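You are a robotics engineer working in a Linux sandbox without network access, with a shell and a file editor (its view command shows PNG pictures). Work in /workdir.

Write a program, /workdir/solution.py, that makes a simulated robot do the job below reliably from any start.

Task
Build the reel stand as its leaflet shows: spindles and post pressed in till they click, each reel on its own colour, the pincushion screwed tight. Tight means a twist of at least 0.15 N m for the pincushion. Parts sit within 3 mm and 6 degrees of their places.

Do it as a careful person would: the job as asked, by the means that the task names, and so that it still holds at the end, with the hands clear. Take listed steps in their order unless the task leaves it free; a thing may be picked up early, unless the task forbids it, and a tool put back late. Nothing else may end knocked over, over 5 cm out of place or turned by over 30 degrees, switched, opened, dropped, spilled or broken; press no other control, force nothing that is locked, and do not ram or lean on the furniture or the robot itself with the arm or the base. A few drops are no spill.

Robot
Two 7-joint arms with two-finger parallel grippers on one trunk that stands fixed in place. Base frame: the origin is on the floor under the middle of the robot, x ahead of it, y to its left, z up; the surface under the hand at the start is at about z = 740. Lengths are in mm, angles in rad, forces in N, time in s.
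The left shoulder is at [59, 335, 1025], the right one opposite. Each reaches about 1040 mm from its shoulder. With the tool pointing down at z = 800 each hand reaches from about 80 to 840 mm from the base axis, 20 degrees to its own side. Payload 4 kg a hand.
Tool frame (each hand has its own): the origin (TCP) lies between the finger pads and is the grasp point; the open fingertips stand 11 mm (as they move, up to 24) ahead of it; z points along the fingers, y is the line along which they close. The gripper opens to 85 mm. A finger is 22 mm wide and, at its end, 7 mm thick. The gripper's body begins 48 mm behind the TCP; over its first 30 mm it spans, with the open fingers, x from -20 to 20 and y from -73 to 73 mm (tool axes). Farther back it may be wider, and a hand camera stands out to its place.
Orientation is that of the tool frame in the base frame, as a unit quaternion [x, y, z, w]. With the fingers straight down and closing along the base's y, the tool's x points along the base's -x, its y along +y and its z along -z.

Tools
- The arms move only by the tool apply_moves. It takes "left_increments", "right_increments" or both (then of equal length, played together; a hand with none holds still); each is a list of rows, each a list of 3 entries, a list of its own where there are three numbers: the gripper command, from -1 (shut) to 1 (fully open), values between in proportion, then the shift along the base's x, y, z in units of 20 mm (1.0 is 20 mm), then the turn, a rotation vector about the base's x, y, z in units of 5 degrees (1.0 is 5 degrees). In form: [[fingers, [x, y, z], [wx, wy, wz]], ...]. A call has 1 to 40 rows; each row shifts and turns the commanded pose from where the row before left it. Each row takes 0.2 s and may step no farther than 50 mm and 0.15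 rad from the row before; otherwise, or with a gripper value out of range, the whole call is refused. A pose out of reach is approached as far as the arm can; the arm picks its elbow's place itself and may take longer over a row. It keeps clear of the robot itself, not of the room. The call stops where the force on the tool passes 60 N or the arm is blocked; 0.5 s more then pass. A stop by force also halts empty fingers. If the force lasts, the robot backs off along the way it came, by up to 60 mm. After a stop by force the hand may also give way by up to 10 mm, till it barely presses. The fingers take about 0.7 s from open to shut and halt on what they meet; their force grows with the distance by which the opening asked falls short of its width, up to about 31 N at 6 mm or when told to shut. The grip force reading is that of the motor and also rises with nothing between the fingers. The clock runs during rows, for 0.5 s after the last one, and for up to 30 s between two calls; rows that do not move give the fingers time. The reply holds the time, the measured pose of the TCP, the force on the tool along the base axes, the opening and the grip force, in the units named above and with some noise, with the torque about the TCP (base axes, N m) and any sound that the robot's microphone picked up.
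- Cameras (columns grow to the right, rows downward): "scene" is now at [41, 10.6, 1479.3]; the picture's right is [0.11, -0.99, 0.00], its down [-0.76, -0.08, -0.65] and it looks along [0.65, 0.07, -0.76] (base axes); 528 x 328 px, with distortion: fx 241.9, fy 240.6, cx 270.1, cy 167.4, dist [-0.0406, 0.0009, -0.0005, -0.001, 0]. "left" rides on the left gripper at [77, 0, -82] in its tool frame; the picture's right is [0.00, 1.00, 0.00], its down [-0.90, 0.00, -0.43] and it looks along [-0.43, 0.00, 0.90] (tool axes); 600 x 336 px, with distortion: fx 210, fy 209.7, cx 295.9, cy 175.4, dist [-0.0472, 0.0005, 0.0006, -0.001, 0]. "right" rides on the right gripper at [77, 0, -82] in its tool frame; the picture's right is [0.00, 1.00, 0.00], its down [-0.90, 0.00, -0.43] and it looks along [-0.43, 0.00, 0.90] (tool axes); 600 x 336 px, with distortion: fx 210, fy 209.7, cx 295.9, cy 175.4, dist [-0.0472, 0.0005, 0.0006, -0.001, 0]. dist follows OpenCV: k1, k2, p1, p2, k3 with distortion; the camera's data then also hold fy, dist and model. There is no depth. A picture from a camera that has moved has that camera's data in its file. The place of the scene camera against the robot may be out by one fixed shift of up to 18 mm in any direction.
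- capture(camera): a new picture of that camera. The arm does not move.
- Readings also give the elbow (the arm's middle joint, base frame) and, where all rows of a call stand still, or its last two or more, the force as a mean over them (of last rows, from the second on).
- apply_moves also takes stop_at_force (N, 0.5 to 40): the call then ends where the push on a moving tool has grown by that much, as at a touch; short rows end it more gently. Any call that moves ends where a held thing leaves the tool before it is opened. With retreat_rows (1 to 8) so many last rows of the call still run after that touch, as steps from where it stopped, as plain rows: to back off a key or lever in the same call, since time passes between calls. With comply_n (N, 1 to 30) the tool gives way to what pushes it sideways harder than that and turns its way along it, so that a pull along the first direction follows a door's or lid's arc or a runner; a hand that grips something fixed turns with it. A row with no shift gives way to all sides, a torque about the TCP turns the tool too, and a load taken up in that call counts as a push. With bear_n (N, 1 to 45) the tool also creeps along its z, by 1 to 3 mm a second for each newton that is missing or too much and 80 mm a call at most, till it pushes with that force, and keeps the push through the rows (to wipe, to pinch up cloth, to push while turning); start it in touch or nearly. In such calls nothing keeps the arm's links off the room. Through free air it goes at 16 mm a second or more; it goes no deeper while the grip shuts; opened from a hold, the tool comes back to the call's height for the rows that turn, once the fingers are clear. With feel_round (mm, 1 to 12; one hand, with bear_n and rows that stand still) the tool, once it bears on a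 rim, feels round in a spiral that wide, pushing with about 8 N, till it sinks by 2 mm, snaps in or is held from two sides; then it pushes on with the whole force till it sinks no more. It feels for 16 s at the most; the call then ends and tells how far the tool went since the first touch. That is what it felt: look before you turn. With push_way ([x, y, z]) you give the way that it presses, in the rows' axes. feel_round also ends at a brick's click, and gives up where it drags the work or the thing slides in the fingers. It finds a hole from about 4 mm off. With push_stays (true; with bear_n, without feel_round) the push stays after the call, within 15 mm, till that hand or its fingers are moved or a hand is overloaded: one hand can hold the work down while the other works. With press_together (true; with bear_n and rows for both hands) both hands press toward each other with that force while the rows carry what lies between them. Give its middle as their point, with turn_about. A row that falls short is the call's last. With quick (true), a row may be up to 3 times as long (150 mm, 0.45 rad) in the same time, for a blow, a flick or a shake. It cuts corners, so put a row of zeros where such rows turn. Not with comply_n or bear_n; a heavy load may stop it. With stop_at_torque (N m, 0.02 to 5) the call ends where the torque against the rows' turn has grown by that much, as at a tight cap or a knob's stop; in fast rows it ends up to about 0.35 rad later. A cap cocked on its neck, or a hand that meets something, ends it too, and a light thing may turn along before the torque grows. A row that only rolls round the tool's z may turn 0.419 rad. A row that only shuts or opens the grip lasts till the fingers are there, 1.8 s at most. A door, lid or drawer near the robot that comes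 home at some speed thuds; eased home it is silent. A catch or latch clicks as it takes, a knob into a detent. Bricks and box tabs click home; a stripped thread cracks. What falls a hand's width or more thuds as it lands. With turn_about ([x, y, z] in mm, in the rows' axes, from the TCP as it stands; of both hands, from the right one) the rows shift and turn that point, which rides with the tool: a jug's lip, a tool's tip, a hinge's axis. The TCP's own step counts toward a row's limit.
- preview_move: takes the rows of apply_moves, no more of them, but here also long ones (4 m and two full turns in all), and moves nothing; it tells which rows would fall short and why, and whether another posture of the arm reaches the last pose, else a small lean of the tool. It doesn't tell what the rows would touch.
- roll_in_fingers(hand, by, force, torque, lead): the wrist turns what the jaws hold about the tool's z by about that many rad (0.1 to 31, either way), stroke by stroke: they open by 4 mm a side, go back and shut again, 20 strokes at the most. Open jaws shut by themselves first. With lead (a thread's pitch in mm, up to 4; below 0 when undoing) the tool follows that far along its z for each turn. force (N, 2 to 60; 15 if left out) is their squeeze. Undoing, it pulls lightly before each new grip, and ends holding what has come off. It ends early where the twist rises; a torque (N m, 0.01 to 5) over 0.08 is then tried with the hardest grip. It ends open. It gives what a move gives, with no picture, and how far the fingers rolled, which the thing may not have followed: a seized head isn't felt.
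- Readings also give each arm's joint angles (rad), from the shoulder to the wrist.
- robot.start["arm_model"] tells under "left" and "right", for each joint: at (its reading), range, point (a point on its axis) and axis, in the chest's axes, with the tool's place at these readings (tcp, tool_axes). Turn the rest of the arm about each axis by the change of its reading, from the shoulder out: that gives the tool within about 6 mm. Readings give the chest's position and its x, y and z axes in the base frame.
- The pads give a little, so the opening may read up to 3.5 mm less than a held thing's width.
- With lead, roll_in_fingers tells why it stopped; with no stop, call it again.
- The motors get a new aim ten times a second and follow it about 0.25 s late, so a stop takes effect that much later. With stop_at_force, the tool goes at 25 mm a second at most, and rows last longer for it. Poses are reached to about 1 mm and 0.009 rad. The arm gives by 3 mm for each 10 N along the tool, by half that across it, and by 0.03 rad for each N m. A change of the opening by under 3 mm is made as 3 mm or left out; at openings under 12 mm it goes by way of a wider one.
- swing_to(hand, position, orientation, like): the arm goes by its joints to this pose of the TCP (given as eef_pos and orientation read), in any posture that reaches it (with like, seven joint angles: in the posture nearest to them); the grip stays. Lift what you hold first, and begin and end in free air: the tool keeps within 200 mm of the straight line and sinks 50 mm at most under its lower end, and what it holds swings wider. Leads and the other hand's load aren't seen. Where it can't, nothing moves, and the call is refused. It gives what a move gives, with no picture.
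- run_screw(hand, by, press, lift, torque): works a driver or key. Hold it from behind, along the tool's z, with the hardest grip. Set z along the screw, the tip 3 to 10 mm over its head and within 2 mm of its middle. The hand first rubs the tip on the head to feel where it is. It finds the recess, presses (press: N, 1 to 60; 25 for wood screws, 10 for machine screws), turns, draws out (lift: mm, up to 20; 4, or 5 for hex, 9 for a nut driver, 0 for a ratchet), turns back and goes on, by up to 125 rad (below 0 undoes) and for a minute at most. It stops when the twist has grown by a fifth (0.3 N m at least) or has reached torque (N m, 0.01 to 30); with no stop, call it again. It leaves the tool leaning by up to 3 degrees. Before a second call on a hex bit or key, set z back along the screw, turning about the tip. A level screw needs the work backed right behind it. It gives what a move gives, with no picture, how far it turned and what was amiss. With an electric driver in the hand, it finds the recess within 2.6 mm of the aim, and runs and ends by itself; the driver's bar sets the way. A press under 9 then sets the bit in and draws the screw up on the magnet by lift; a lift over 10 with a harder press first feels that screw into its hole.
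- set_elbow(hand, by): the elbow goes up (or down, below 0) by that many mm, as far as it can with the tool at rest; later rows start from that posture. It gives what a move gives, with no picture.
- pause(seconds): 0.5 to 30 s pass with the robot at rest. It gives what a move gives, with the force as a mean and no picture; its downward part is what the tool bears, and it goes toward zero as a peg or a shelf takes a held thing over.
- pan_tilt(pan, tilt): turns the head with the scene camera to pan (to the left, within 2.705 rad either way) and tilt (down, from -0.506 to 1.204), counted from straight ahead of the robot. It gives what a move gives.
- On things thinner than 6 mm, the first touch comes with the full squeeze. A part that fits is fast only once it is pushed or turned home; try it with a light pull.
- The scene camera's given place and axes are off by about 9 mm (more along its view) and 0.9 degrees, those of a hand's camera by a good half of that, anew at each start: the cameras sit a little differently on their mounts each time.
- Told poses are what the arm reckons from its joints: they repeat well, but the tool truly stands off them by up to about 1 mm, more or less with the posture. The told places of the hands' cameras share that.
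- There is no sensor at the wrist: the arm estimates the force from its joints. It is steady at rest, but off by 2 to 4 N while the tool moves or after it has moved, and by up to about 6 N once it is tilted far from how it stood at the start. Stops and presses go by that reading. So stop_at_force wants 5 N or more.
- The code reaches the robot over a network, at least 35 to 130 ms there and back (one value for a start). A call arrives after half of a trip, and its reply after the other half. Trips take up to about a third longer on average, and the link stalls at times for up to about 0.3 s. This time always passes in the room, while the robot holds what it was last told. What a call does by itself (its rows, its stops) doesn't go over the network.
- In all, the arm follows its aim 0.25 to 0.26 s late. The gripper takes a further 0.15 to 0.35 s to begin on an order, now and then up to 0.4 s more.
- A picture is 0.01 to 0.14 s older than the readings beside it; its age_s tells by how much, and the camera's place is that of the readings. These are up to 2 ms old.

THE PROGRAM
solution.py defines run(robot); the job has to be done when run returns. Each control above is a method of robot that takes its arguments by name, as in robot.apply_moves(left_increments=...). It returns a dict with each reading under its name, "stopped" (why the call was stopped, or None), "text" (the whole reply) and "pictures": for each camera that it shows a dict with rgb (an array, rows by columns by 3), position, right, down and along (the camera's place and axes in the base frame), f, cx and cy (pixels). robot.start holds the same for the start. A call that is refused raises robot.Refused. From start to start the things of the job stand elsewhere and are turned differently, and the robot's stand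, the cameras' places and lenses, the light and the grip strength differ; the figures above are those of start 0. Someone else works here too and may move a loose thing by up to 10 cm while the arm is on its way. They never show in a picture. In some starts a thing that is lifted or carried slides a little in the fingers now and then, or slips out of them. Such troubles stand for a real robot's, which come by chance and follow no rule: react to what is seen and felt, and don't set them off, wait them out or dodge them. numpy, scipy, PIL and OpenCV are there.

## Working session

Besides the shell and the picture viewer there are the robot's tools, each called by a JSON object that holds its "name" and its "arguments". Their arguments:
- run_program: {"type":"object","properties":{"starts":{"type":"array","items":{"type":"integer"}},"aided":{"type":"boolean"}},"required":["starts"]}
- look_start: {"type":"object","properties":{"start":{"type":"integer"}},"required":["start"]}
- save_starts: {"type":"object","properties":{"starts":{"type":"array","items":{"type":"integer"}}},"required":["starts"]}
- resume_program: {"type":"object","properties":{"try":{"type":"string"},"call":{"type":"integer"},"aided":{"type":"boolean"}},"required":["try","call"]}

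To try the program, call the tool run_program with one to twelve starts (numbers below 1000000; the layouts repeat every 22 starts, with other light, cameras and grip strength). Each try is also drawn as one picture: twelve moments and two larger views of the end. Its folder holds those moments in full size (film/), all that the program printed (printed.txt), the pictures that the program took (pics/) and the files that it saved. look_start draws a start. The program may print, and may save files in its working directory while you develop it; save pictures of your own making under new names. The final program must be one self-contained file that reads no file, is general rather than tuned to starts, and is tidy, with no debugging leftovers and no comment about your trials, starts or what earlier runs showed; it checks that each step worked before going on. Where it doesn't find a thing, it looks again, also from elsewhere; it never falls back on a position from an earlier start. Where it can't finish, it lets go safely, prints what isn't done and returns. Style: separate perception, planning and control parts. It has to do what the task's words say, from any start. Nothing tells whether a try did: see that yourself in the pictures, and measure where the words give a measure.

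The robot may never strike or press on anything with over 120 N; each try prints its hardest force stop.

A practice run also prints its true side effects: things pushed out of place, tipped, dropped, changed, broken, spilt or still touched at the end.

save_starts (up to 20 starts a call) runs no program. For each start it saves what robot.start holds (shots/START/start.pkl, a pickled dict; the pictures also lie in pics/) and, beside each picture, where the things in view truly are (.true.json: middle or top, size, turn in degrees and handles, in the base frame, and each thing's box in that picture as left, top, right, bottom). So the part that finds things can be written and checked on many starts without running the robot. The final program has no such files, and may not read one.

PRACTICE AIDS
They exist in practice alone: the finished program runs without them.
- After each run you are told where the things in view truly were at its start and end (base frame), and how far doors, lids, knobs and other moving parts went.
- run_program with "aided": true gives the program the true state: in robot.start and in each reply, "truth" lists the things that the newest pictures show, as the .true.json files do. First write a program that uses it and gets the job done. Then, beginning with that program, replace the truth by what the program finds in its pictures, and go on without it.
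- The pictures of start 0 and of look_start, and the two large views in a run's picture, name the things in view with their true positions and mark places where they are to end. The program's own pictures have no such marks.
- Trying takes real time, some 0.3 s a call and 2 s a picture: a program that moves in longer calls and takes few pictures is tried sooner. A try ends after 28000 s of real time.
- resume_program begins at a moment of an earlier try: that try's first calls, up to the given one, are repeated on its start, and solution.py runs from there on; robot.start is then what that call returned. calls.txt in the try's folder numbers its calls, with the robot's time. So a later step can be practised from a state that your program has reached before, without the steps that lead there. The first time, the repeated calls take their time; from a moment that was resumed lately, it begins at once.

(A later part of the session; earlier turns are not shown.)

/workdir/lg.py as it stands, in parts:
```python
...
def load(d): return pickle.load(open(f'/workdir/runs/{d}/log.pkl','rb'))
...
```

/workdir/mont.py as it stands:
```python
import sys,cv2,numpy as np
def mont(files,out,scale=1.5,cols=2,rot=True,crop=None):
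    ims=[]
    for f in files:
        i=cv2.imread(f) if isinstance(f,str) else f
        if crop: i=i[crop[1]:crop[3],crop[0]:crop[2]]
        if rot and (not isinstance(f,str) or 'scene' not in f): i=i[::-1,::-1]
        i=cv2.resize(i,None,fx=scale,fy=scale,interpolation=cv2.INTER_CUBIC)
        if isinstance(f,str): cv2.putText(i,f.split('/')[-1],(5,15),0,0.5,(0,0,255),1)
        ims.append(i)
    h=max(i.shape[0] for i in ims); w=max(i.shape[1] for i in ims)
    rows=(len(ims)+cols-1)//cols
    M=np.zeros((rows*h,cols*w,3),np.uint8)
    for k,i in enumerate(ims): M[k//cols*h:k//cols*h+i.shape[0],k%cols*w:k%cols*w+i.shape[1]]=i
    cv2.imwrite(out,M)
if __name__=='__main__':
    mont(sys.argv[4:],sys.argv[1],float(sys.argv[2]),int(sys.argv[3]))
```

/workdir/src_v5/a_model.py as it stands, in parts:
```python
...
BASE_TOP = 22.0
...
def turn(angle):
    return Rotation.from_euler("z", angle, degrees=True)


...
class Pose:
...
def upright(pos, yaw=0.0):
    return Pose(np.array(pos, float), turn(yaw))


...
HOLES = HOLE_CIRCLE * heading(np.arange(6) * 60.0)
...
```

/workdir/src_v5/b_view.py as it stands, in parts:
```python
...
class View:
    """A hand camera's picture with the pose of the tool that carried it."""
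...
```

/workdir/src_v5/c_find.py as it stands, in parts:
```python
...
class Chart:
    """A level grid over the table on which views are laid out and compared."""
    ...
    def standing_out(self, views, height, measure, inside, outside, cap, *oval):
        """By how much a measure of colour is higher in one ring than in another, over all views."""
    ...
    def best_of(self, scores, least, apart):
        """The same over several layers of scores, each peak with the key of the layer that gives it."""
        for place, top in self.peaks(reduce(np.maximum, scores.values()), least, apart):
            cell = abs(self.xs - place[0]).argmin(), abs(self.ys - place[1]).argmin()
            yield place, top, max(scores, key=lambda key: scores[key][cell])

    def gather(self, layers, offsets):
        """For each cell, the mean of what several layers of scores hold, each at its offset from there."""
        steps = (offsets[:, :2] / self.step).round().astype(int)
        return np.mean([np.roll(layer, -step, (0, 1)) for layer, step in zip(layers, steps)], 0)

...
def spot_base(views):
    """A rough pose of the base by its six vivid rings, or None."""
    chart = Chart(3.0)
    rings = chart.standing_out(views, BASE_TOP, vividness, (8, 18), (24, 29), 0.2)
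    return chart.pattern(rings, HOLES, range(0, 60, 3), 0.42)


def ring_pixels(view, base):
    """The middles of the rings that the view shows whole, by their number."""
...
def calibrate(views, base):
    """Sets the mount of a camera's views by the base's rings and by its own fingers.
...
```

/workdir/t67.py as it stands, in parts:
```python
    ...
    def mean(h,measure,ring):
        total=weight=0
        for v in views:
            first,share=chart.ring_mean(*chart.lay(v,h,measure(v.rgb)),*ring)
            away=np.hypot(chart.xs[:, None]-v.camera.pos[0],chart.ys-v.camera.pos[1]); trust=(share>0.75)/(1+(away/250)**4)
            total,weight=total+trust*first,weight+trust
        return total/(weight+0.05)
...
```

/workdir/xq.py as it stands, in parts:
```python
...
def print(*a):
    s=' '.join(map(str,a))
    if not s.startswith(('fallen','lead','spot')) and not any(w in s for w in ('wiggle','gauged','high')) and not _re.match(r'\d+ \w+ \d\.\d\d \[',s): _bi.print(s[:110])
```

```bash
cd /workdir && cat src/c_find.py src/f_arm.py; cat lg.py peek.py dev.py build.sh xq.py
```

```text
# ======================================================================================
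# Perception: the base and the cameras' mounts
# ======================================================================================

RING = [circle(21.3, BASE_TOP, "vivid", count=32)]


class Chart:
    """A level grid over the table on which views are laid out and compared."""

    def __init__(self, step):
        self.step = step
        self.xs, self.ys = np.arange(440, 900, step), np.arange(-640, 640, step)

    def lay(self, view, height, image):
        """An image as it falls on a level above the table, and where it is valid."""
        pixels = view.project(plane(self.xs, self.ys, TABLE_Z + height))
        return view.sample(pixels, image), view.sample(pixels, view.free)

    def ring_mean(self, values, valid, inner, outer, stretch=0, yaw=0):
        """The mean over a ring round each cell, and the share of the ring that is valid.

        The ring may be stretched to an oval, both ways along yaw.
        """
        offsets = around(np.ceil((outer + stretch) / self.step)) * self.step
        along, across, _ = abs(turn(-yaw).apply(offsets)).T
        radius = np.hypot(np.maximum(along - stretch, 0), across).reshape(round(len(offsets) ** 0.5), -1)
        kernel = ((radius >= inner) & (radius <= outer)).astype(np.float32)
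        share, total = (cv2.filter2D(a, -1, kernel / kernel.sum(), borderType=cv2.BORDER_CONSTANT)
                        for a in (valid, values * valid))
        return total / np.maximum(share, 0.05), share

    def standing_out(self, views, height, measure, inside, outside, cap, *oval):
        """By how much a measure of colour is higher in one ring than in another, over all views."""
        total = weight = 0
        for view in views:
            laid = self.lay(view, height, measure(view.rgb))
            (first, share), (second, rest) = (self.ring_mean(*laid, *r, *oval) for r in (inside, outside))
            away = np.hypot(self.xs[:, None] - view.camera.pos[0], self.ys - view.camera.pos[1])
            trust = (share > 0.75) * (rest > 0.4) / (1 + (away / 250) ** 4)
            total, weight = total + trust * np.clip(first - second, -cap, cap) / cap, weight + trust
        return total / (weight + 0.05)

    def peaks(self, score, least, apart):
        """Places and scores of the highest cells, the best first; of a flat top, its middle."""
        score, found, cells = score.copy(), [], plane(self.xs, self.ys, TABLE_Z)
        while (top := score.max()) > least and len(found) < 24:
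            away = np.linalg.norm(cells - cells[score == top][0], axis=-1)
            flat = (away < min(apart, 20)) & (score >= 0.95 * top)
            found.append((cells[flat].mean(0), float(top)))
            score[away < apart] = -np.inf
        return found

    def best_of(self, scores, least, apart):
        """The same over several layers of scores, each peak with the key of the layer that gives it."""
        for place, top in self.peaks(reduce(np.maximum, scores.values()), least, apart):
            cell = abs(self.xs - place[0]).argmin(), abs(self.ys - place[1]).argmin()
            yield place, top, max(scores, key=lambda key: scores[key][cell])

    def gather(self, layers, offsets):
        """For each cell, the mean of what several layers of scores hold, each at its offset from there."""
        steps = (offsets[:, :2] / self.step).round().astype(int)
        return np.mean([np.roll(layer, -step, (0, 1)) for layer, step in zip(layers, steps)], 0)

    def pattern(self, score, points, yaws, least):
        """The pose at which a set of points collects the highest mean score, or None."""
        pose = None
        for yaw in yaws:
            mean = self.gather([score] * len(points), turn(yaw).apply(points))
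            for place, least in self.peaks(mean, least, np.inf):
                pose = upright(place, yaw)
        return pose


def vividness(rgb):
    return np.ptp(rgb, axis=-1)


def spot_base(views):
    """A rough pose of the base by its six vivid rings, or None."""
    chart = Chart(3.0)
    rings = chart.standing_out(views, BASE_TOP, vividness, (8, 18), (24, 29), 0.2)
    return chart.pattern(rings, HOLES, range(0, 60, 3), 0.42)


def ring_pixels(view, base):
    """The middles of the rings that the view shows whole, by their number."""
    found = {}
    for k, place in enumerate(base(HOLES)):
        if view.shows(place + RING[0].points).mean() > 0.8:
            pose, met = fit([view], RING, upright(place), play((9, 9, 9)), 12)
            if met > 0.75:
                found[k] = view.project(pose(BASE_TOP * UP))
    return found


def finger_edges():
    """The outlines of the open fingers' pads and grey strips, in the tool frame."""
    lines = [((11, 43.75, 6), (11, 43.75, -25), "light", 12),
             ((11, 49, -25), (11, 49, -2), "light", 10),
             ((11, 49, 8), (11, 43.75, 8), "blue", 5),
             ((9, 42.35, 10.1), (-7, 42.35, 10.1), "dark", 8),
             ((-10.55, 42.35, 4), (-10.55, 42.35, -22), "dark", 10)]
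    mirror = np.array([1, -1, 1])
    return [line(a, b, channel, count) for a, b, channel, count in lines] \
        + [line(b * mirror, a * mirror, channel, count) for a, b, channel, count in lines]


def finger_pixels(views):
    """Where the open pads lie in the picture, as pairs of a tool point and its pixel."""
    view = copy(views[0])
    view.rgb = np.median([each.rgb for each in views], 0)
    view.free = np.ones_like(view.free)
    shifts = view.tool.rot.apply(around(6, 0.5)[:, [2, 0, 1]])
    start = view.tool.shifted(shifts[edge_scores([view], finger_edges(), view.tool, shifts).argmax()])
    pose, met = fit([view], finger_edges(), start, play((3, 3, 3), (0, 0, 0.3), view.tool.rot), 2.5)
    pads = np.array([[5.0, 44, -8], [5.0, -44, -8]])
    return list(zip(pads, view.project(pose(pads)))) if met > 0.7 else []


def calibrate(views, base):
    """Sets the mount of a camera's views by the base's rings and by its own fingers.

    Gives the mount, the base's pose and the remaining error in pixels.
    """
    rings = [(view, ring_pixels(view, base)) for view in views]
    rings = [(view, found) for view, found in rings if len(found) >= 3]
    if len(rings) < 3:
        return np.zeros(6), base, np.inf

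    def misses(x, fingers):
        for view in views:
            view.set_mount(x[:6])
        middles = upright(x[6:9], x[9])(HOLES + BASE_TOP * UP)
        slack = x[10:].reshape(-1, 3)
        seen = [view.project(middles[k] + off) - pixel
                for (view, found), off in zip(rings, slack) for k, pixel in found.items()]
        seen += [views[0].project(views[0].tool(point)) - pixel for point, pixel in fingers]
        return np.r_[np.ravel(seen) / 0.15, x[:3] / 6, x[3:6] / 0.015, slack.ravel() / 0.7,
                     (x[8] - TABLE_Z) / 3]

    x = np.r_[np.zeros(6), base.pos, base.yaw, np.zeros(3 * len(rings))]
    x = least_squares(misses, x, x_scale="jac", args=([],)).x
    x = least_squares(misses, x, x_scale="jac", loss="soft_l1", f_scale=3,
                      args=(finger_pixels(views),)).x
    error = 0.15 * np.median(abs(misses(x, [])[:2 * sum(len(found) for _, found in rings)]))
    return x[:6], upright(x[6:9], x[9]), error


# ======================================================================================
# Control: one arm
# ======================================================================================

POSTURE = [0.0, 0.5, 0.0, 1.8, 0.0, 0.45]  # the first six joints (rad) with the elbow up
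TOUCH = 6.0  # the least push (N) that tells a touch
SPRING = 1.15  # the push (N) for each mm that the tool is sent past a touch
GIVE = 0.45  # how far the tool then strays sideways for each mm, by the sine of its lean


class Arm:
    def __init__(self, robot, side):
        self.robot, self.side = robot, side
        self.sign = 1 if side == "left" else -1
        self.mount = np.zeros(6)
        self.fingers = 1.0
        self.held, self.width, self.ajar = None, 0.0, 85.0
        self.parked = False
        self.clicks = 0
        self.read(robot.start)
        self.aim = self.pose
        model = robot.start["arm_model"][side]
        joints = np.array(model["point"], float)
        shoulder = robot.start["chest position"] + joints[1] @ np.array(robot.start["chest axes"])
        links = np.linalg.norm(np.diff([*joints[1:6:2], model["tcp"]], axis=0), axis=1)
        self.reach = Reach(shoulder, links[0] + links[1], links[2])

    def read(self, reply):
        self.pose = Pose(np.array(reply[f"{self.side}_eef_pos"], float),
                         Rotation.from_quat(reply[f"{self.side}_orientation"]))
        self.opening = float(np.clip(reply[f"{self.side}_gripper_width"], 0, 85))
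        self.load, self.twist = -reply[f"{self.side}_ft_force"][2], reply[f"{self.side}_torque"][2]
        self.stopped = reply["stopped"]
        self.fell_short = "out of reach" in reply["text"]
        self.listen(reply)

    def listen(self, reply):
        self.clicks += any(sound in str(reply.get("heard")) for sound in ("snap", "click"))

    def look(self):
        reply = self.robot.capture(camera=self.side)
        self.listen(reply)
        return View(reply["pictures"][self.side], self.pose, self.opening, self.mount)

    def follow(self, *poses, pace=40.0, bearing=False, **options):
        """Goes through the poses, pace mm a row at most, and makes sure that a held thing came along.

        Rows count from the commanded pose, which lies off the measured one while the arm is
        bearing on something.
        """
        rows = []
        for start, goal in zip((self.aim,) + poses, poses):
            shift, swing = goal.pos - start.pos, np.degrees((goal.rot * start.rot.inv()).as_rotvec())
            count = int(np.ceil(max(np.linalg.norm(shift) / pace, np.linalg.norm(swing) / 8, 1)))
            rows += [[self.fingers, (shift / count / 20).tolist(), (swing / count / 5).tolist()]] * count
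        for first in range(0, len(rows), 40):
            self.read(self.robot.apply_moves(**{f"{self.side}_increments": rows[first:first + 40]},
                                             **options))
            if self.stopped or self.fell_short:
                break
        bearing = bearing and not (self.stopped or self.fell_short) and self.off(poses[-1]) > 1.8
        self.aim, self.parked = poses[-1] if bearing else self.pose, False
        if self.held and not self.holds():
            raise Trouble(f"the {self.held.kind} has left the fingers")

    def holds(self):
        return abs(self.opening - self.width) < 4

    def off(self, goal):
        """How far the tool is from a pose, counting a degree as a millimetre."""
        return max(np.linalg.norm(goal.pos - self.pose.pos),
                   np.degrees((goal.rot * self.pose.rot.inv()).magnitude()))

    def move(self, goal, pace=40.0, within=3.0):
        """Goes straight to a pose through free air."""
        for _ in range(3):
            if self.off(goal) < min(within, 1.0):
                break
            self.follow(goal, pace=pace)
            if self.stopped:
                raise Trouble(f"the {self.side} arm was stopped: {self.stopped}")
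            if self.off(goal) < within:
                break
        if self.off(goal) > 3.0:
            raise Trouble(f"the {self.side} arm fell short by {self.off(goal):.0f} mm")

    def swing(self, goal):
        """Goes to a pose by the joints, which also gives the arm its usual posture."""
        for roll in (0.0, 2.8, -2.8):
            with suppress(self.robot.Refused):
                self.read(self.robot.swing_to(hand=self.side, position=goal.pos.tolist(),
                                              orientation=goal.rot.as_quat().tolist(), like=POSTURE + [roll]))
                self.aim, self.parked = self.pose, False
                return
        raise Trouble(f"the {self.side} arm finds no way to swing")

    def feel_to(self, goal, pace, force=TOUCH):
        """Goes straight toward a pose till the push grows by force, and eases off there."""
        self.follow(goal, pace=pace, bearing=True, stop_at_force=force)
        self.ease()

    def approach(self, goal):
        """Goes to a pose through what should be free air, and gives up at a touch."""
        for pace in (5, 3):
            if self.off(goal) > 3:
                self.feel_to(goal, pace)
        if self.off(goal) > 3:
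            raise Trouble(f"the {self.side} hand met something on its way")
        self.move(goal, within=1.5)

    def feel_down(self, height, pace, force=TOUCH):
        self.feel_to(self.pose.shifted((height - self.pose.pos[2]) * UP), pace, force)

    def press(self, force, slack):
        """Pushes straight down with up to that force, with slack mm of travel to spare.

        The wrist gives toward where the hand leans, so the tool is sent back against that.
        """
        way = -UP - GIVE * self.pose.rot.apply(UP) * [1, 1, 0]
        self.feel_to(self.pose.shifted((slack + force / SPRING) * way), 2, force)

    def ease(self):
        if self.aim is not self.pose:
            self.follow(self.pose)

    def wiggle(self, radius):
        """Bears down lightly and goes once round a small circle, so that a part slips off a rim."""
        down = self.pose.shifted(-4.5 * UP)
        ways = heading(self.pose.yaw + np.arange(180, 571, 30.0))
        self.follow(down, *(down.shifted(radius * way) for way in ways), down, bearing=True)
        self.ease()

    def is_held_down(self):
        """Tries with a light pull whether the held thing is fast: it stays down, or it weighs too much."""
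        start = self.pose
        self.follow(start.shifted(5 * UP), pace=3, bearing=True)
        fast = self.pose.pos[2] - start.pos[2] < 3.4 or self.load > TOUCH
        self.follow(start)
        return fast

    def holds_loose(self):
        """Whether the fingers hold a thing that can be lifted away, unlike a cushion in its thread."""
        return self.held and self.holds() and not (self.held.kind == "cushion" and self.is_held_down())

    def rise(self, height, pace=30.0):
        """Goes straight up to that height, or as near to it as the arm reaches."""
        for up in np.arange(height - self.pose.pos[2], 1, -10):
            if self.reach.margin(self.pose.shifted(up * UP)) > -10:
                self.move(self.pose.shifted(up * UP), pace)
                break

    def hang(self, tool=None):
        """How far the fingers and what they hold reach below the tool's origin."""
        tool = tool or self.pose
        below = tool.pos[2] - tool(hand_points(0))[:, 2].min()
        return max(below, tool.pos[2] - (tool * self.held.pose).pos[2] + 8) if self.held else below

    def ask_opening(self, opening):
        """Sets the opening that the fingers take during the next move."""
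        self.held = None
        self.fingers = float(np.clip(opening / 42.5 - 1, -1, 1))

    def set_opening(self, opening):
        self.ask_opening(opening)
        self.follow(self.pose)

    def grip(self, thing, width):
        """Shuts the fingers on a thing of that width."""
        self.width, self.ajar = width, (self.fingers + 1) * 42.5
        self.set_opening(0)
        if not self.holds():
            self.release()
            raise Trouble(f"the fingers missed the {thing.kind}")
        self.held = replace(thing, pose=self.pose.inv() * thing.pose)

    def release(self):
        """Opens the fingers as far as they were before the grip."""
        self.set_opening(self.ajar)


import pickle,sys,numpy as np,re
np.set_printoptions(suppress=True,precision=1,linewidth=200)
from scipy.spatial.transform import Rotation
def load(d): return pickle.load(open(f'/workdir/runs/{d}/log.pkl','rb'))
def line(i,e):
    n,kw,r,w=e
    w=w.replace('>follow','').replace('fill>','')
    if 'refused' in r: return f"{i} {n} REFUSED {r['refused'][:200]} {w}"
    if n=='capture': return f"{i} capture {kw['camera']} {w}"
    side='left' if ('left_increments' in kw or kw.get('hand')=='left') else 'right'
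    rows=kw.get(side+'_increments')
    opt={k:v for k,v in kw.items() if k.startswith('stop') or k in('bear_n','feel_round')}
    R=Rotation.from_quat(r[side+'_orientation']); z=R.apply([0,0,1]); x=R.apply([1,0,0])
    a=lambda k:','.join(f'{v:.1f}' for v in r[side+k])
    return f"{i} t{r['t']:.0f} {side[0]} {'' if rows else n}{len(rows) if rows else ''} {list(opt.values()) or ''} p{a('_eef_pos')} y{np.degrees(np.arctan2(x[1],x[0])):.0f} F{a('_ft_force')} w{r[side+'_gripper_width']} {'STOP' if r['stopped'] else ''} {r.get('heard','')} {w}"
if __name__=='__main__':
    L=load(sys.argv[1]); a,b=(int(x) for x in sys.argv[2:4]) if len(sys.argv)>3 else (1,len(L))
    pat=sys.argv[4] if len(sys.argv)>4 else ''
    for i in range(a,min(b,len(L))):
        s=line(i,L[i])
        if re.search(pat,s): print(s)
"""peek.py RUN:CALL ... : montage of raw captures (nearest capture at or before the call)."""
import sys,cv2,numpy as np,lg
from mont import mont
ims=[];L={}
for a in sys.argv[1:]:
    d,i=a.split(':'); i=int(i); L.setdefault(d,lg.load(d)); log=L[d]
    while log[i][0]!='capture': i-=1
    p=list(log[i][2]['pictures'].values())[0]; im=cv2.imdecode(p['rgb'],1)[:,:,::-1].copy()
    cv2.putText(im,f'{d} {i}',(5,15),0,0.5,(0,0,255),1); ims.append(im)
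mont(ims,'v/a.png',1,2,rot=False)
import pickle,cv2,sys,glob,time
for f in sorted(glob.glob('/workdir/src/[a-z]_*.py')): exec(compile(open(f).read(),f,'exec'))
from mont import mont
np.set_printoptions(suppress=True,precision=2,linewidth=170)
def mk(p,mount=np.zeros(6)):
    p={'tag':'','width':85,**p}
    v=View(p,Pose(np.array(p['tcp'],float),Rotation.from_quat(p['quat'])),p['width'],mount); v.tag=p['tag']; v.truth=p.get('truth'); v.cam=p['cam']; return v
def draw(v,items,k=4,half=None,centre=None,gamma=0.8,text=''):
    """items: list of (edges,pose,things)"""
    pts=[]
    for edges,pose,things in items:
        e=in_sight(v,edges,pose,things)
        if e: pts.append(v.project(pose(np.vstack([x.points for x in e]))))
    pts=np.vstack(pts) if pts else np.zeros((0,2))
    if centre is None: centre=(pts.min(0)+pts.max(0))/2 if len(pts) else np.array([300,170])
    if half is None: half=200//k
    o=np.round(centre-half).astype(int)
    pad=cv2.copyMakeBorder(v.rgb,400,400,400,400,cv2.BORDER_CONSTANT)
    o=np.clip(o,-400,[600,336])
    im=pad[o[1]+400:o[1]+400+2*half,o[0]+400:o[0]+400+2*half]
    im=(255*np.clip(im,0,1)**gamma).astype(np.uint8)[:,:,::-1]
    im=cv2.resize(im,None,fx=k,fy=k,interpolation=cv2.INTER_CUBIC)
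    for q in (pts-o+0.5)*k-0.5: cv2.circle(im,tuple(np.round(q).astype(int).tolist()),1,(255,255,0),-1)
    cv2.putText(im,text,(3,12),0,0.45,(0,0,255),1)
    return im

import replay as _rp, lg as _lg
from types import SimpleNamespace as _NS
_logs={}
def state(d,i):
    if d not in _logs: _logs[d]=(_lg.load(d),_rp.states(d))
    L,S=_logs[d]; s=S[i]
    P=lambda p:Pose(p[0].copy(),Rotation.from_quat(p[1]))
    T=lambda t:t and Thing(t[0],P(t[1]),t[2])
    p=L[i][2]['pictures'][s['side']]
    v=View({**p,'rgb':cv2.imdecode(p['rgb'],1)},P(s['tool']),s['opening'],s['mount'])
    n=_NS(v=v,held=T(s['held']),base=T(s['base']),rack=T(s['rack']),loose=[T(t) for t in s['loose']],mounted=[T(t) for t in s['mounted']],where=s['where'],i=i,side=s['side'],table=s['table'] and (Table(*s['table']) if len(s['table'])==3 else Table(s['table'][0][:,0].min(0),s['table'][0][:,0].max(0),s['table'][1])),hues=s['hues'])
    n.things=[t for t in [n.base,n.rack]+n.loose+n.mounted if t]
    return n
def caps(d,pat=''):
    import re
    return [i for i,s in _rp.states(d).items() if re.search(pat,s['where'])]
#!/bin/bash
# build.sh [final|bare] [extra.py]
cd /workdir; cat src/[a-z]_*.py > solution.py
if [ "$1" = final ]; then sed -i '/# DEBUG$/d' solution.py; elif [ "$1" != bare ]; then [ -n "$1" ] && cat $1 >> solution.py; cat rec.py >> solution.py; fi
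python -c "import solution" && wc -l solution.py

# ---- practice: quieter prints ----
import builtins as _bi, re as _re
def print(*a):
    s=' '.join(map(str,a))
    if not s.startswith(('fallen','lead','spot')) and not any(w in s for w in ('wiggle','gauged','high')) and not _re.match(r'\d+ \w+ \d\.\d\d \[',s): _bi.print(s[:110])
```

```bash
cd /workdir && python lg.py 061_start6601 1 40 | cut -c1-170; python - <<'E'
import lg
L=lg.load('061_start6601')
print([i for i,e in enumerate(L) if e[0]=='capture'])
E
```

```text
1 t8 l swing_to  p609.3,349.8,985.1 y-0 F0.7,-0.6,0.6 w85.0   survey>swing
2 t16 r swing_to  p609.7,-349.7,984.8 y0 F0.1,0.7,-1.4 w85.0   survey>swing
3 capture right survey>calibrated_views>sweep_views>look_from>look
4 t17 r 3  p710.8,-320.4,984.8 y-0 F-2.3,-1.4,-0.6 w85.0   survey>calibrated_views>sweep_views>look_from>travel>move
5 capture right survey>calibrated_views>sweep_views>look_from>look
6 t19 r 5  p638.5,-159.5,985.0 y15 F-0.8,-1.2,0.1 w85.0   survey>calibrated_views>sweep_views>look_from>travel>move
7 t20 r 1  p640.8,-160.4,985.6 y15 F-1.4,-1.4,0.0 w85.0   survey>calibrated_views>sweep_views>look_from>travel>move
8 capture right survey>calibrated_views>sweep_views>look_from>look
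9 t23 r 5  p642.7,3.9,933.5 y-8 F-1.2,0.1,-1.5 w85.0   survey>calibrated_views>base_views>look_from>travel>move
10 t24 r 1  p640.5,7.5,933.4 y-8 F-0.2,-1.3,-2.0 w85.0   survey>calibrated_views>base_views>look_from>travel>move
11 capture right survey>calibrated_views>base_views>look_from>look
12 t27 r 9  p674.3,-56.2,934.4 y63 F-3.1,-1.1,-0.1 w85.0   survey>calibrated_views>base_views>look_from>travel>move
13 t28 r 1  p674.3,-57.5,932.5 y62 F-2.9,-1.4,-0.2 w85.0   survey>calibrated_views>base_views>look_from>travel>move
14 capture right survey>calibrated_views>base_views>look_from>look
15 t31 r 11  p539.5,-440.1,989.8 y-0 F-0.3,0.5,0.2 w85.0   survey>use>park>travel>move
16 capture left survey>calibrated_views>sweep_views>look_from>look
17 t33 l 3  p711.2,320.2,984.6 y0 F-0.6,0.7,0.9 w85.0   survey>calibrated_views>sweep_views>look_from>travel>move
18 t34 l 1  p709.6,320.4,986.1 y0 F-0.3,0.2,-0.6 w85.0   survey>calibrated_views>sweep_views>look_from>travel>move
19 capture left survey>calibrated_views>sweep_views>look_from>look
20 t35 l 5  p640.6,159.8,984.9 y-15 F-0.4,0.0,-0.6 w85.0   survey>calibrated_views>sweep_views>look_from>travel>move
21 capture left survey>calibrated_views>sweep_views>look_from>look
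22 t37 l 4  p539.4,280.2,984.8 y0 F1.6,-0.5,0.1 w85.0   survey>calibrated_views>sweep_views>look_from>travel>move
23 capture left survey>calibrated_views>sweep_views>look_from>look
24 t38 l 3  p640.3,248.6,984.6 y-0 F0.5,-0.7,-1.0 w85.0   survey>calibrated_views>sweep_views>look_from>travel>move
25 t39 l 1  p639.2,250.7,985.9 y0 F0.6,-0.4,0.2 w85.0   survey>calibrated_views>sweep_views>look_from>travel>move
26 capture left survey>calibrated_views>sweep_views>look_from>look
27 t41 l 5  p569.7,89.7,984.3 y-15 F0.7,1.1,0.1 w85.0   survey>calibrated_views>sweep_views>look_from>travel>move
28 capture left survey>calibrated_views>sweep_views>look_from>look
29 t44 l 9  p540.4,420.7,984.9 y-0 F0.2,-1.3,0.0 w85.0   survey>calibrated_views>sweep_views>look_from>travel>move
30 capture left survey>calibrated_views>sweep_views>look_from>look
31 t46 l 3  p640.8,389.8,984.8 y0 F-0.7,-1.0,-0.3 w85.0   survey>calibrated_views>sweep_views>look_from>travel>move
32 capture left survey>calibrated_views>sweep_views>look_from>look
33 t47 l 5  p569.2,230.0,984.9 y-15 F0.7,0.3,-0.7 w85.0   survey>calibrated_views>sweep_views>look_from>travel>move
34 capture left survey>calibrated_views>sweep_views>look_from>look
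35 t50 l 6  p540.1,440.1,990.9 y-0 F0.3,-0.9,-0.2 w85.0   withdraw>park>travel>move
[3, 5, 8, 11, 14, 16, 19, 21, 23, 26, 28, 30, 32, 34]
```

```bash
cd /workdir && python peek.py 061_start6601:8 061_start6601:11 061_start6601:16 061_start6601:19 061_start6601:21 061_start6601:28; cat sv2.py
```

```text
from dev import *
import pickle
def surveys():
    data=pickle.load(open('/workdir/v/surveys.pkl','rb'))
    for d,(vs,(p,q),red) in data.items():
        views=[]
        for tp,tq,cp,cq,f,c,dist,rgb,op,oq,opening in vs:
            v=View.__new__(View); v.told=Pose(tp,Rotation.from_quat(tq)); v.camera=Pose(cp,Rotation.from_quat(cq)); v.axes=v.camera.rot.as_matrix()
            v.focal,v.centre,v.dist,v.rgb,v.tool,v.opening=f,c,dist,rgb.astype(np.float32)/200,Pose(op,Rotation.from_quat(oq)),opening
            views.append(v)
        yield d,views,Pose(p,Rotation.from_quat(q))
```

View /workdir/v/a.png

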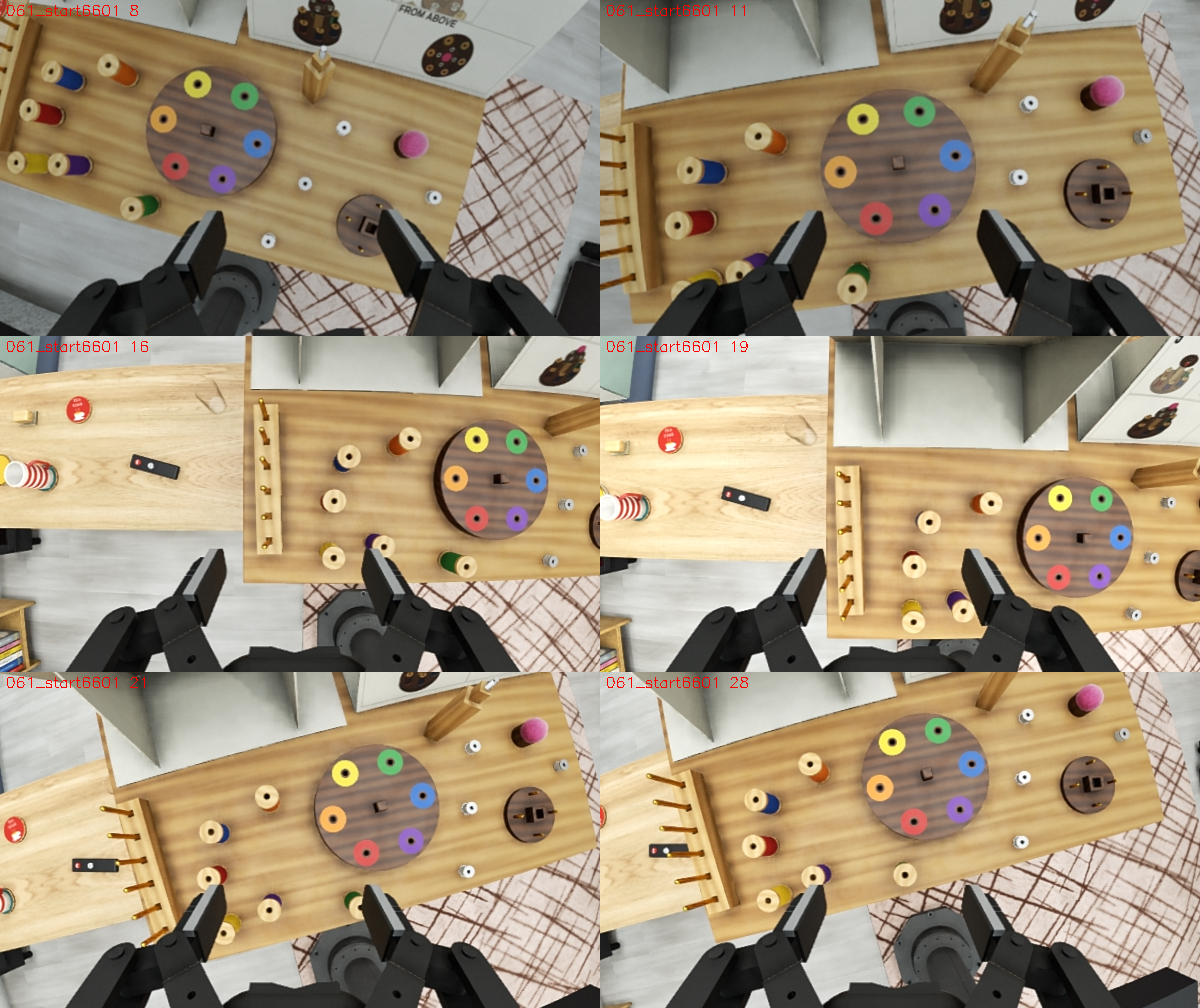

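```bash
cd /workdir && cat > t74.py <<'E'
from dev import *
import lg,os,sys,pickle
# cache raw first sweep views of all runs
out={}
for d in sorted(os.listdir('runs')):
    if not os.path.exists(f'runs/{d}/log.pkl') or int(d[:3])<40: continue
    try: L=lg.load(d)
    except Exception as e: continue
    if len(L)<20 or L[1][0]!='swing_to': continue
    st=d.split('start')[1]
    if any(k.split('start')[1]==st for k in out): continue
    vs={'left':[],'right':[]}; last={}
    for i,(n,kw,r,w) in enumerate(L[:60]):
        if 'left_eef_pos' in r and n!='capture': last=r
        if n=='capture' and 'calibrated_views' in w:
            s=kw['camera']; p=r['pictures'][s]
            vs[s].append((w.split('>')[2],p,last[s+'_eef_pos'],last[s+'_orientation'],last[s+'_gripper_width']))
    out[d]=vs
pickle.dump(out,open('v/raw.pkl','wb')); print(len(out))
E
time python t74.py; ls -la v/raw.pkl
```

```text
90
-rw-r--r-- 1 agent agent 301374392 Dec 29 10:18 v/raw.pkl
real	0m5.908s
user	0m2.622s
sys	0m2.221s
```

```bash
cd /workdir && cat > t75.py <<'E'
from dev import *
import pickle
raw=pickle.load(open('v/raw.pkl','rb'))
def views_of(d,s):
    return [(w,View({**p,'rgb':cv2.imdecode(p['rgb'],1)},Pose(np.array(a,float),Rotation.from_quat(q)),o,np.zeros(6))) for w,p,a,q,o in raw[d][s]]
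def best2(rings,chart):
    means={y:chart.gather([rings]*6,turn(y).apply(HOLES)) for y in range(0,60,3)}
    return list(chart.best_of(means,0.0,120))[:2]
if __name__=='__main__':
    rows=[]
    for d in raw:
        for s in ('right','left'):
            vs=[v for w,v in views_of(d,s)][:3]
            if len(vs)<3: continue
            chart=Chart(3.0)
            rings=chart.standing_out(vs,BASE_TOP,vividness,(8,18),(24,29),0.2)
            b=best2(rings,chart)
            rows.append((b[0][1],b[1][1],d,s,len(raw[d][s]),b[0][0].round()))
    rows.sort(key=lambda r:r[0])
    for r in rows[:14]: print(r)
    print('highest second',sorted([(round(r[1],2),r[2],r[3]) for r in rows])[-6:])
    print(np.percentile([r[0] for r in rows],[5,25,50,75]), [ (r[2],r[3],r[4]) for r in rows if r[4]!=5])
E
time python t75.py
```

```text
(0.35090975403202457, 0.339348069162513, '061_start6601', 'left', 9, array([700.,  12., 740.]))
(0.47268716671299815, 0.28325198703073867, '040_start1256', 'left', 5, array([706., -62., 740.]))
(0.5211636666840821, 0.28934396044023386, '048_start24', 'left', 5, array([710., -68., 740.]))
(0.5233160561501059, 0.415590309031709, '040_start549', 'left', 5, array([707., -25., 740.]))
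(0.5338681728058844, 0.3564517416517716, '040_start953', 'right', 5, array([704., -18., 740.]))
(0.548101314551182, 0.364614313252593, '044_start3318', 'right', 5, array([634., -52., 740.]))
(0.5494298430916424, 0.3915295374337206, '040_start1054', 'left', 5, array([714.,  67., 740.]))
(0.5524712685228345, 0.3664268064406429, '044_start3312', 'right', 5, array([722., -73., 740.]))
(0.5767214807408815, 0.42392999263295056, '042_start2203', 'left', 5, array([711.,   9., 740.]))
(0.5808758666034354, 0.32103642943167854, '044_start3318', 'left', 5, array([629., -43., 740.]))
(0.5884288956925726, 0.347744354198901, '044_start3310', 'right', 5, array([634., -55., 740.]))
(0.5886825975700577, 0.37978591545636003, '044_start3320', 'left', 5, array([726.,  54., 740.]))
(0.5901540969646922, 0.2888688854453708, '057_start5502', 'left', 5, array([716., -67., 740.]))
(0.5907367158396556, 0.4203822529741434, '040_start751', 'left', 5, array([705.,  -8., 740.]))
highest second [(0.45, '061_start6608', 'right'), (0.46, '042_start2203', 'right'), (0.46, '044_start3315', 'right'), (0.46, '057_start5503', 'right'), (0.46, '058_start5520', 'right'), (0.48, '058_start5515', 'right')]
[0.6 0.6 0.7 0.8] [('061_start6601', 'left', 9)]
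real	0m34.079s
user	0m32.329s
sys	0m1.781s
```

```bash
cd /workdir && cat > t76.py <<'E'
from t75 import *
for d,s in (('061_start6601','left'),('061_start6601','right'),('040_start1256','left'),('048_start24','left')):
    for w,v in views_of(d,s):
        chart=Chart(3.0)
        rings=chart.standing_out([v],BASE_TOP,vividness,(8,18),(24,29),0.2)
        b=best2(rings,chart)
        print(d,s,w,[(p.round(),round(t,2),y) for p,t,y in b], np.median(v.rgb,(0,1)))
E
time python t76.py
```

```text
061_start6601 left sweep_views [(array([696.,  26., 740.]), 0.43, 33), (array([751., 144., 740.]), 0.35, 39)] [0.8 0.6 0.4]
061_start6601 left sweep_views [(array([704.,  23., 740.]), 0.41, 27), (array([763., 138., 740.]), 0.37, 33)] [0.7 0.6 0.4]
061_start6601 left sweep_views [(array([701.,  11., 740.]), 0.48, 27), (array([756., 129., 740.]), 0.38, 36)] [0.7 0.6 0.4]
061_start6601 left sweep_views [(array([692.,  20., 740.]), 0.46, 27), (array([748., 137., 740.]), 0.33, 39)] [0.8 0.6 0.4]
061_start6601 left sweep_views [(array([698.,  18., 740.]), 0.44, 27), (array([624., 128., 740.]), 0.42, 36)] [0.7 0.6 0.4]
061_start6601 left sweep_views [(array([695.,   8., 740.]), 0.51, 33), (array([750., 125., 740.]), 0.37, 39)] [0.7 0.6 0.4]
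061_start6601 left sweep_views [(array([692.,  30., 740.]), 0.39, 27), (array([616., 134., 740.]), 0.3, 42)] [0.8 0.7 0.5]
061_start6601 left sweep_views [(array([698.,  28., 740.]), 0.36, 27), (array([754., 145., 740.]), 0.33, 36)] [0.8 0.6 0.5]
061_start6601 left sweep_views [(array([695.,  16., 740.]), 0.48, 27), (array([750., 132., 740.]), 0.36, 39)] [0.8 0.6 0.4]
061_start6601 right sweep_views [(array([702.,  -2., 740.]), 0.64, 33), (array([761., 118., 740.]), 0.3, 33)] [0.7 0.6 0.4]
061_start6601 right sweep_views [(array([702.,  -4., 740.]), 0.7, 30), (array([766., 113., 740.]), 0.34, 33)] [0.8 0.6 0.5]
061_start6601 right sweep_views [(array([704.,  -2., 740.]), 0.8, 30), (array([762., 119., 740.]), 0.37, 36)] [0.8 0.6 0.4]
061_start6601 right base_views [(array([704.,  -4., 740.]), 0.72, 30), (array([761., 117., 740.]), 0.39, 36)] [0.7 0.6 0.4]
061_start6601 right base_views [(array([704.,   0., 740.]), 0.78, 30), (array([761., 123., 740.]), 0.39, 36)] [0.7 0.5 0.4]
040_start1256 left sweep_views [(array([706., -58., 740.]), 0.41, 33), (array([612., 292., 740.]), 0.25, 24)] [0.8 0.6 0.5]
040_start1256 left sweep_views [(array([709., -59., 740.]), 0.42, 36), (array([762., 177., 740.]), 0.24, 27)] [0.7 0.6 0.4]
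040_start1256 left sweep_views [(array([706., -66., 740.]), 0.52, 36), (array([ 644., -184.,  740.]), 0.29, 33)] [0.7 0.6 0.4]
040_start1256 left base_views [(array([704., -73., 740.]), 0.54, 33), (array([ 639., -188.,  740.]), 0.32, 27)] [0.6 0.5 0.3]
040_start1256 left base_views [(array([704., -73., 740.]), 0.57, 33), (array([ 642., -190.,  740.]), 0.33, 33)] [0.7 0.6 0.4]
048_start24 left calibrated_views [(array([711., -65., 740.]), 0.4, 36), (array([760., 173., 740.]), 0.25, 30)] [0.7 0.6 0.4]
048_start24 left calibrated_views [(array([712., -66., 740.]), 0.42, 36), (array([763., 179., 740.]), 0.27, 30)] [0.7 0.6 0.4]
048_start24 left calibrated_views [(array([708., -72., 740.]), 0.54, 33), (array([ 648., -192.,  740.]), 0.3, 33)] [0.7 0.6 0.4]
048_start24 left calibrated_views [(array([706., -78., 740.]), 0.58, 36), (array([ 649., -196.,  740.]), 0.31, 39)] [0.6 0.5 0.3]
048_start24 left calibrated_views [(array([708., -74., 740.]), 0.61, 33), (array([ 649., -191.,  740.]), 0.33, 33)] [0.7 0.6 0.4]
real	0m2.676s
user	0m2.605s
sys	0m0.263s
```

```bash
cd /workdir && cat > t77.py <<'E'
from t75 import *
M={'max':(lambda rgb:rgb.max(-1),0.2),'max+viv':(lambda rgb:2*rgb.max(-1)-rgb.min(-1),0.3),'max+viv.4':(lambda rgb:2*rgb.max(-1)-rgb.min(-1),0.4),'max.15':(lambda rgb:rgb.max(-1),0.15)}
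res={k:[] for k in M}
for d in list(raw)[::-1]:
    for s in ('right','left'):
        vs=[v for w,v in views_of(d,s)][:3]
        if len(vs)<3: continue
        chart=Chart(3.0)
        for k,(f,cap) in M.items():
            rings=chart.standing_out(vs,BASE_TOP,f,(8,18),(24,29),cap)
            b=best2(rings,chart); res[k].append((round(b[0][1],2),round(b[1][1],2),d,s))
for k,rows in res.items():
    print(k,'lowest',sorted(rows)[:3],'second',sorted(r[1] for r in rows)[-4:],'margin',sorted(round(r[0]-r[1],2) for r in rows)[:4])
E
time python t77.py
```

```text
max lowest [(0.45, 0.41, '061_start6601', 'left'), (0.58, 0.39, '040_start549', 'left'), (0.61, 0.4, '040_start1256', 'left')] second [0.56, 0.57, 0.58, 0.59] margin [0.04, 0.11, 0.14, 0.16]
max+viv lowest [(0.44, 0.43, '061_start6601', 'left'), (0.6, 0.42, '040_start549', 'left'), (0.63, 0.38, '040_start1256', 'left')] second [0.51, 0.56, 0.57, 0.6] margin [0.01, 0.17, 0.18, 0.21]
max+viv.4 lowest [(0.37, 0.35, '061_start6601', 'left'), (0.54, 0.33, '040_start1256', 'left'), (0.56, 0.37, '040_start549', 'left')] second [0.45, 0.45, 0.46, 0.49] margin [0.02, 0.18, 0.19, 0.21]
max.15 lowest [(0.55, 0.53, '061_start6601', 'left'), (0.64, 0.48, '040_start549', 'left'), (0.7, 0.56, '044_start3318', 'right')] second [0.66, 0.67, 0.68, 0.71] margin [0.02, 0.14, 0.15, 0.16]
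real	1m37.170s
user	1m34.576s
sys	0m2.661s
```

```bash
cd /workdir && cat > t78.py <<'E'
from t75 import *
d='061_start6601'
vs=[v for w,v in views_of(d,'right')]
m,base,e=calibrate(vs,spot_base(vs[:3])); print(m[:3],np.degrees(m[3:]),base.pos,base.yaw,e)
vs=[v for w,v in views_of(d,'left')]
for v in vs: print(len(ring_pixels(v,base)),len(ring_pixels(v,upright((700,12,740),27))))
m,b,e=calibrate(vs,upright((700,12,740),27)); print(m[:3],np.degrees(m[3:]),b.pos,b.yaw,e)
m,b,e=calibrate(vs,b); print(m[:3],np.degrees(m[3:]),b.pos,b.yaw,e)
print(vs[0].focal,vs[0].centre,vs[0].dist)
E
time python t78.py; ls runs/061_start6601; cat runs/061_start6601/printed.txt
```

```text
[-4.5  3.3  2. ] [-0.1 -0.   0.3] [699.2   0.1 739.7] 30.03338529013424 0.02776210612523755
0 2
0 3
4 5
0 3
3 4
6 6
0 1
0 2
3 5
[ -0.2  -1.2 -18.6] [-0.2  0.5 -0.1] [700.2  -0.2 739.9] 29.99681479118964 0.023238683657957896
[ -0.2  -1.2 -18.6] [-0.3  0.5 -0.1] [700.1  -0.2 740. ] 30.013884001298077 0.024516515129718645
[210.  209.7] [295.9 175.4] [-0.  0.  0. -0.  0.]
calls.txt
film
film.png
log.pkl
pics
printed.txt
solution.py
Stopped: the left camera doesn't find the base. Not done: all
real	0m3.976s
user	0m3.484s
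sys	0m0.327s
```

```bash
cd /workdir && grep -n "pattern(\|spot_base\|set_mount" src/*.py; cat > t79.py <<'E'
from t75 import *
out={}
for d in raw:
    for s in ('right','left'):
        vs=[v for w,v in views_of(d,s)][:5]
        b=spot_base(vs[:3]) or upright((700,12,740),27)
        m,base,e=calibrate(vs,b); out[d,s]=(m,base.pos,base.yaw,e)
pickle.dump(out,open('v/mounts.pkl','wb'))
M=np.array([np.r_[o[0][:3],np.degrees(o[0][3:]),o[3]] for o in out.values()])
np.set_printoptions(precision=2)
print(M.mean(0),M.std(0),M.min(0),M.max(0),sep='\n'); print(np.sort(abs(M[:,2]))[-10:])
E
time python t79.py
```

```text
src/b_view.py:32:        self.set_mount(mount)
src/b_view.py:35:    def set_mount(self, mount):
src/c_find.py:65:    def pattern(self, score, points, yaws, least):
src/c_find.py:79:def spot_base(views):
src/c_find.py:83:    return chart.pattern(rings, HOLES, range(0, 60, 3), 0.42)
src/c_find.py:133:            view.set_mount(x[:6])
src/d_parts.py:233:    pose = chart.pattern(holes, RACK_HOLES, range(-90, 90, 1), 0.45)
src/g_job.py:113:            base = spot_base(views)
[-0.13  1.07 -0.02 -0.05  0.02  0.07  0.03]
[3.21 3.33 5.84 0.31 0.32 0.32 0.01]
[ -8.73  -8.27 -18.63  -0.87  -1.    -0.87   0.02]
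[ 8.01 10.4  16.56  0.91  0.9   0.94  0.05]
[12.33 12.6  12.86 12.96 13.29 13.39 13.65 15.22 16.56 18.63]
real	1m49.372s
user	1m46.091s
sys	0m0.638s
```

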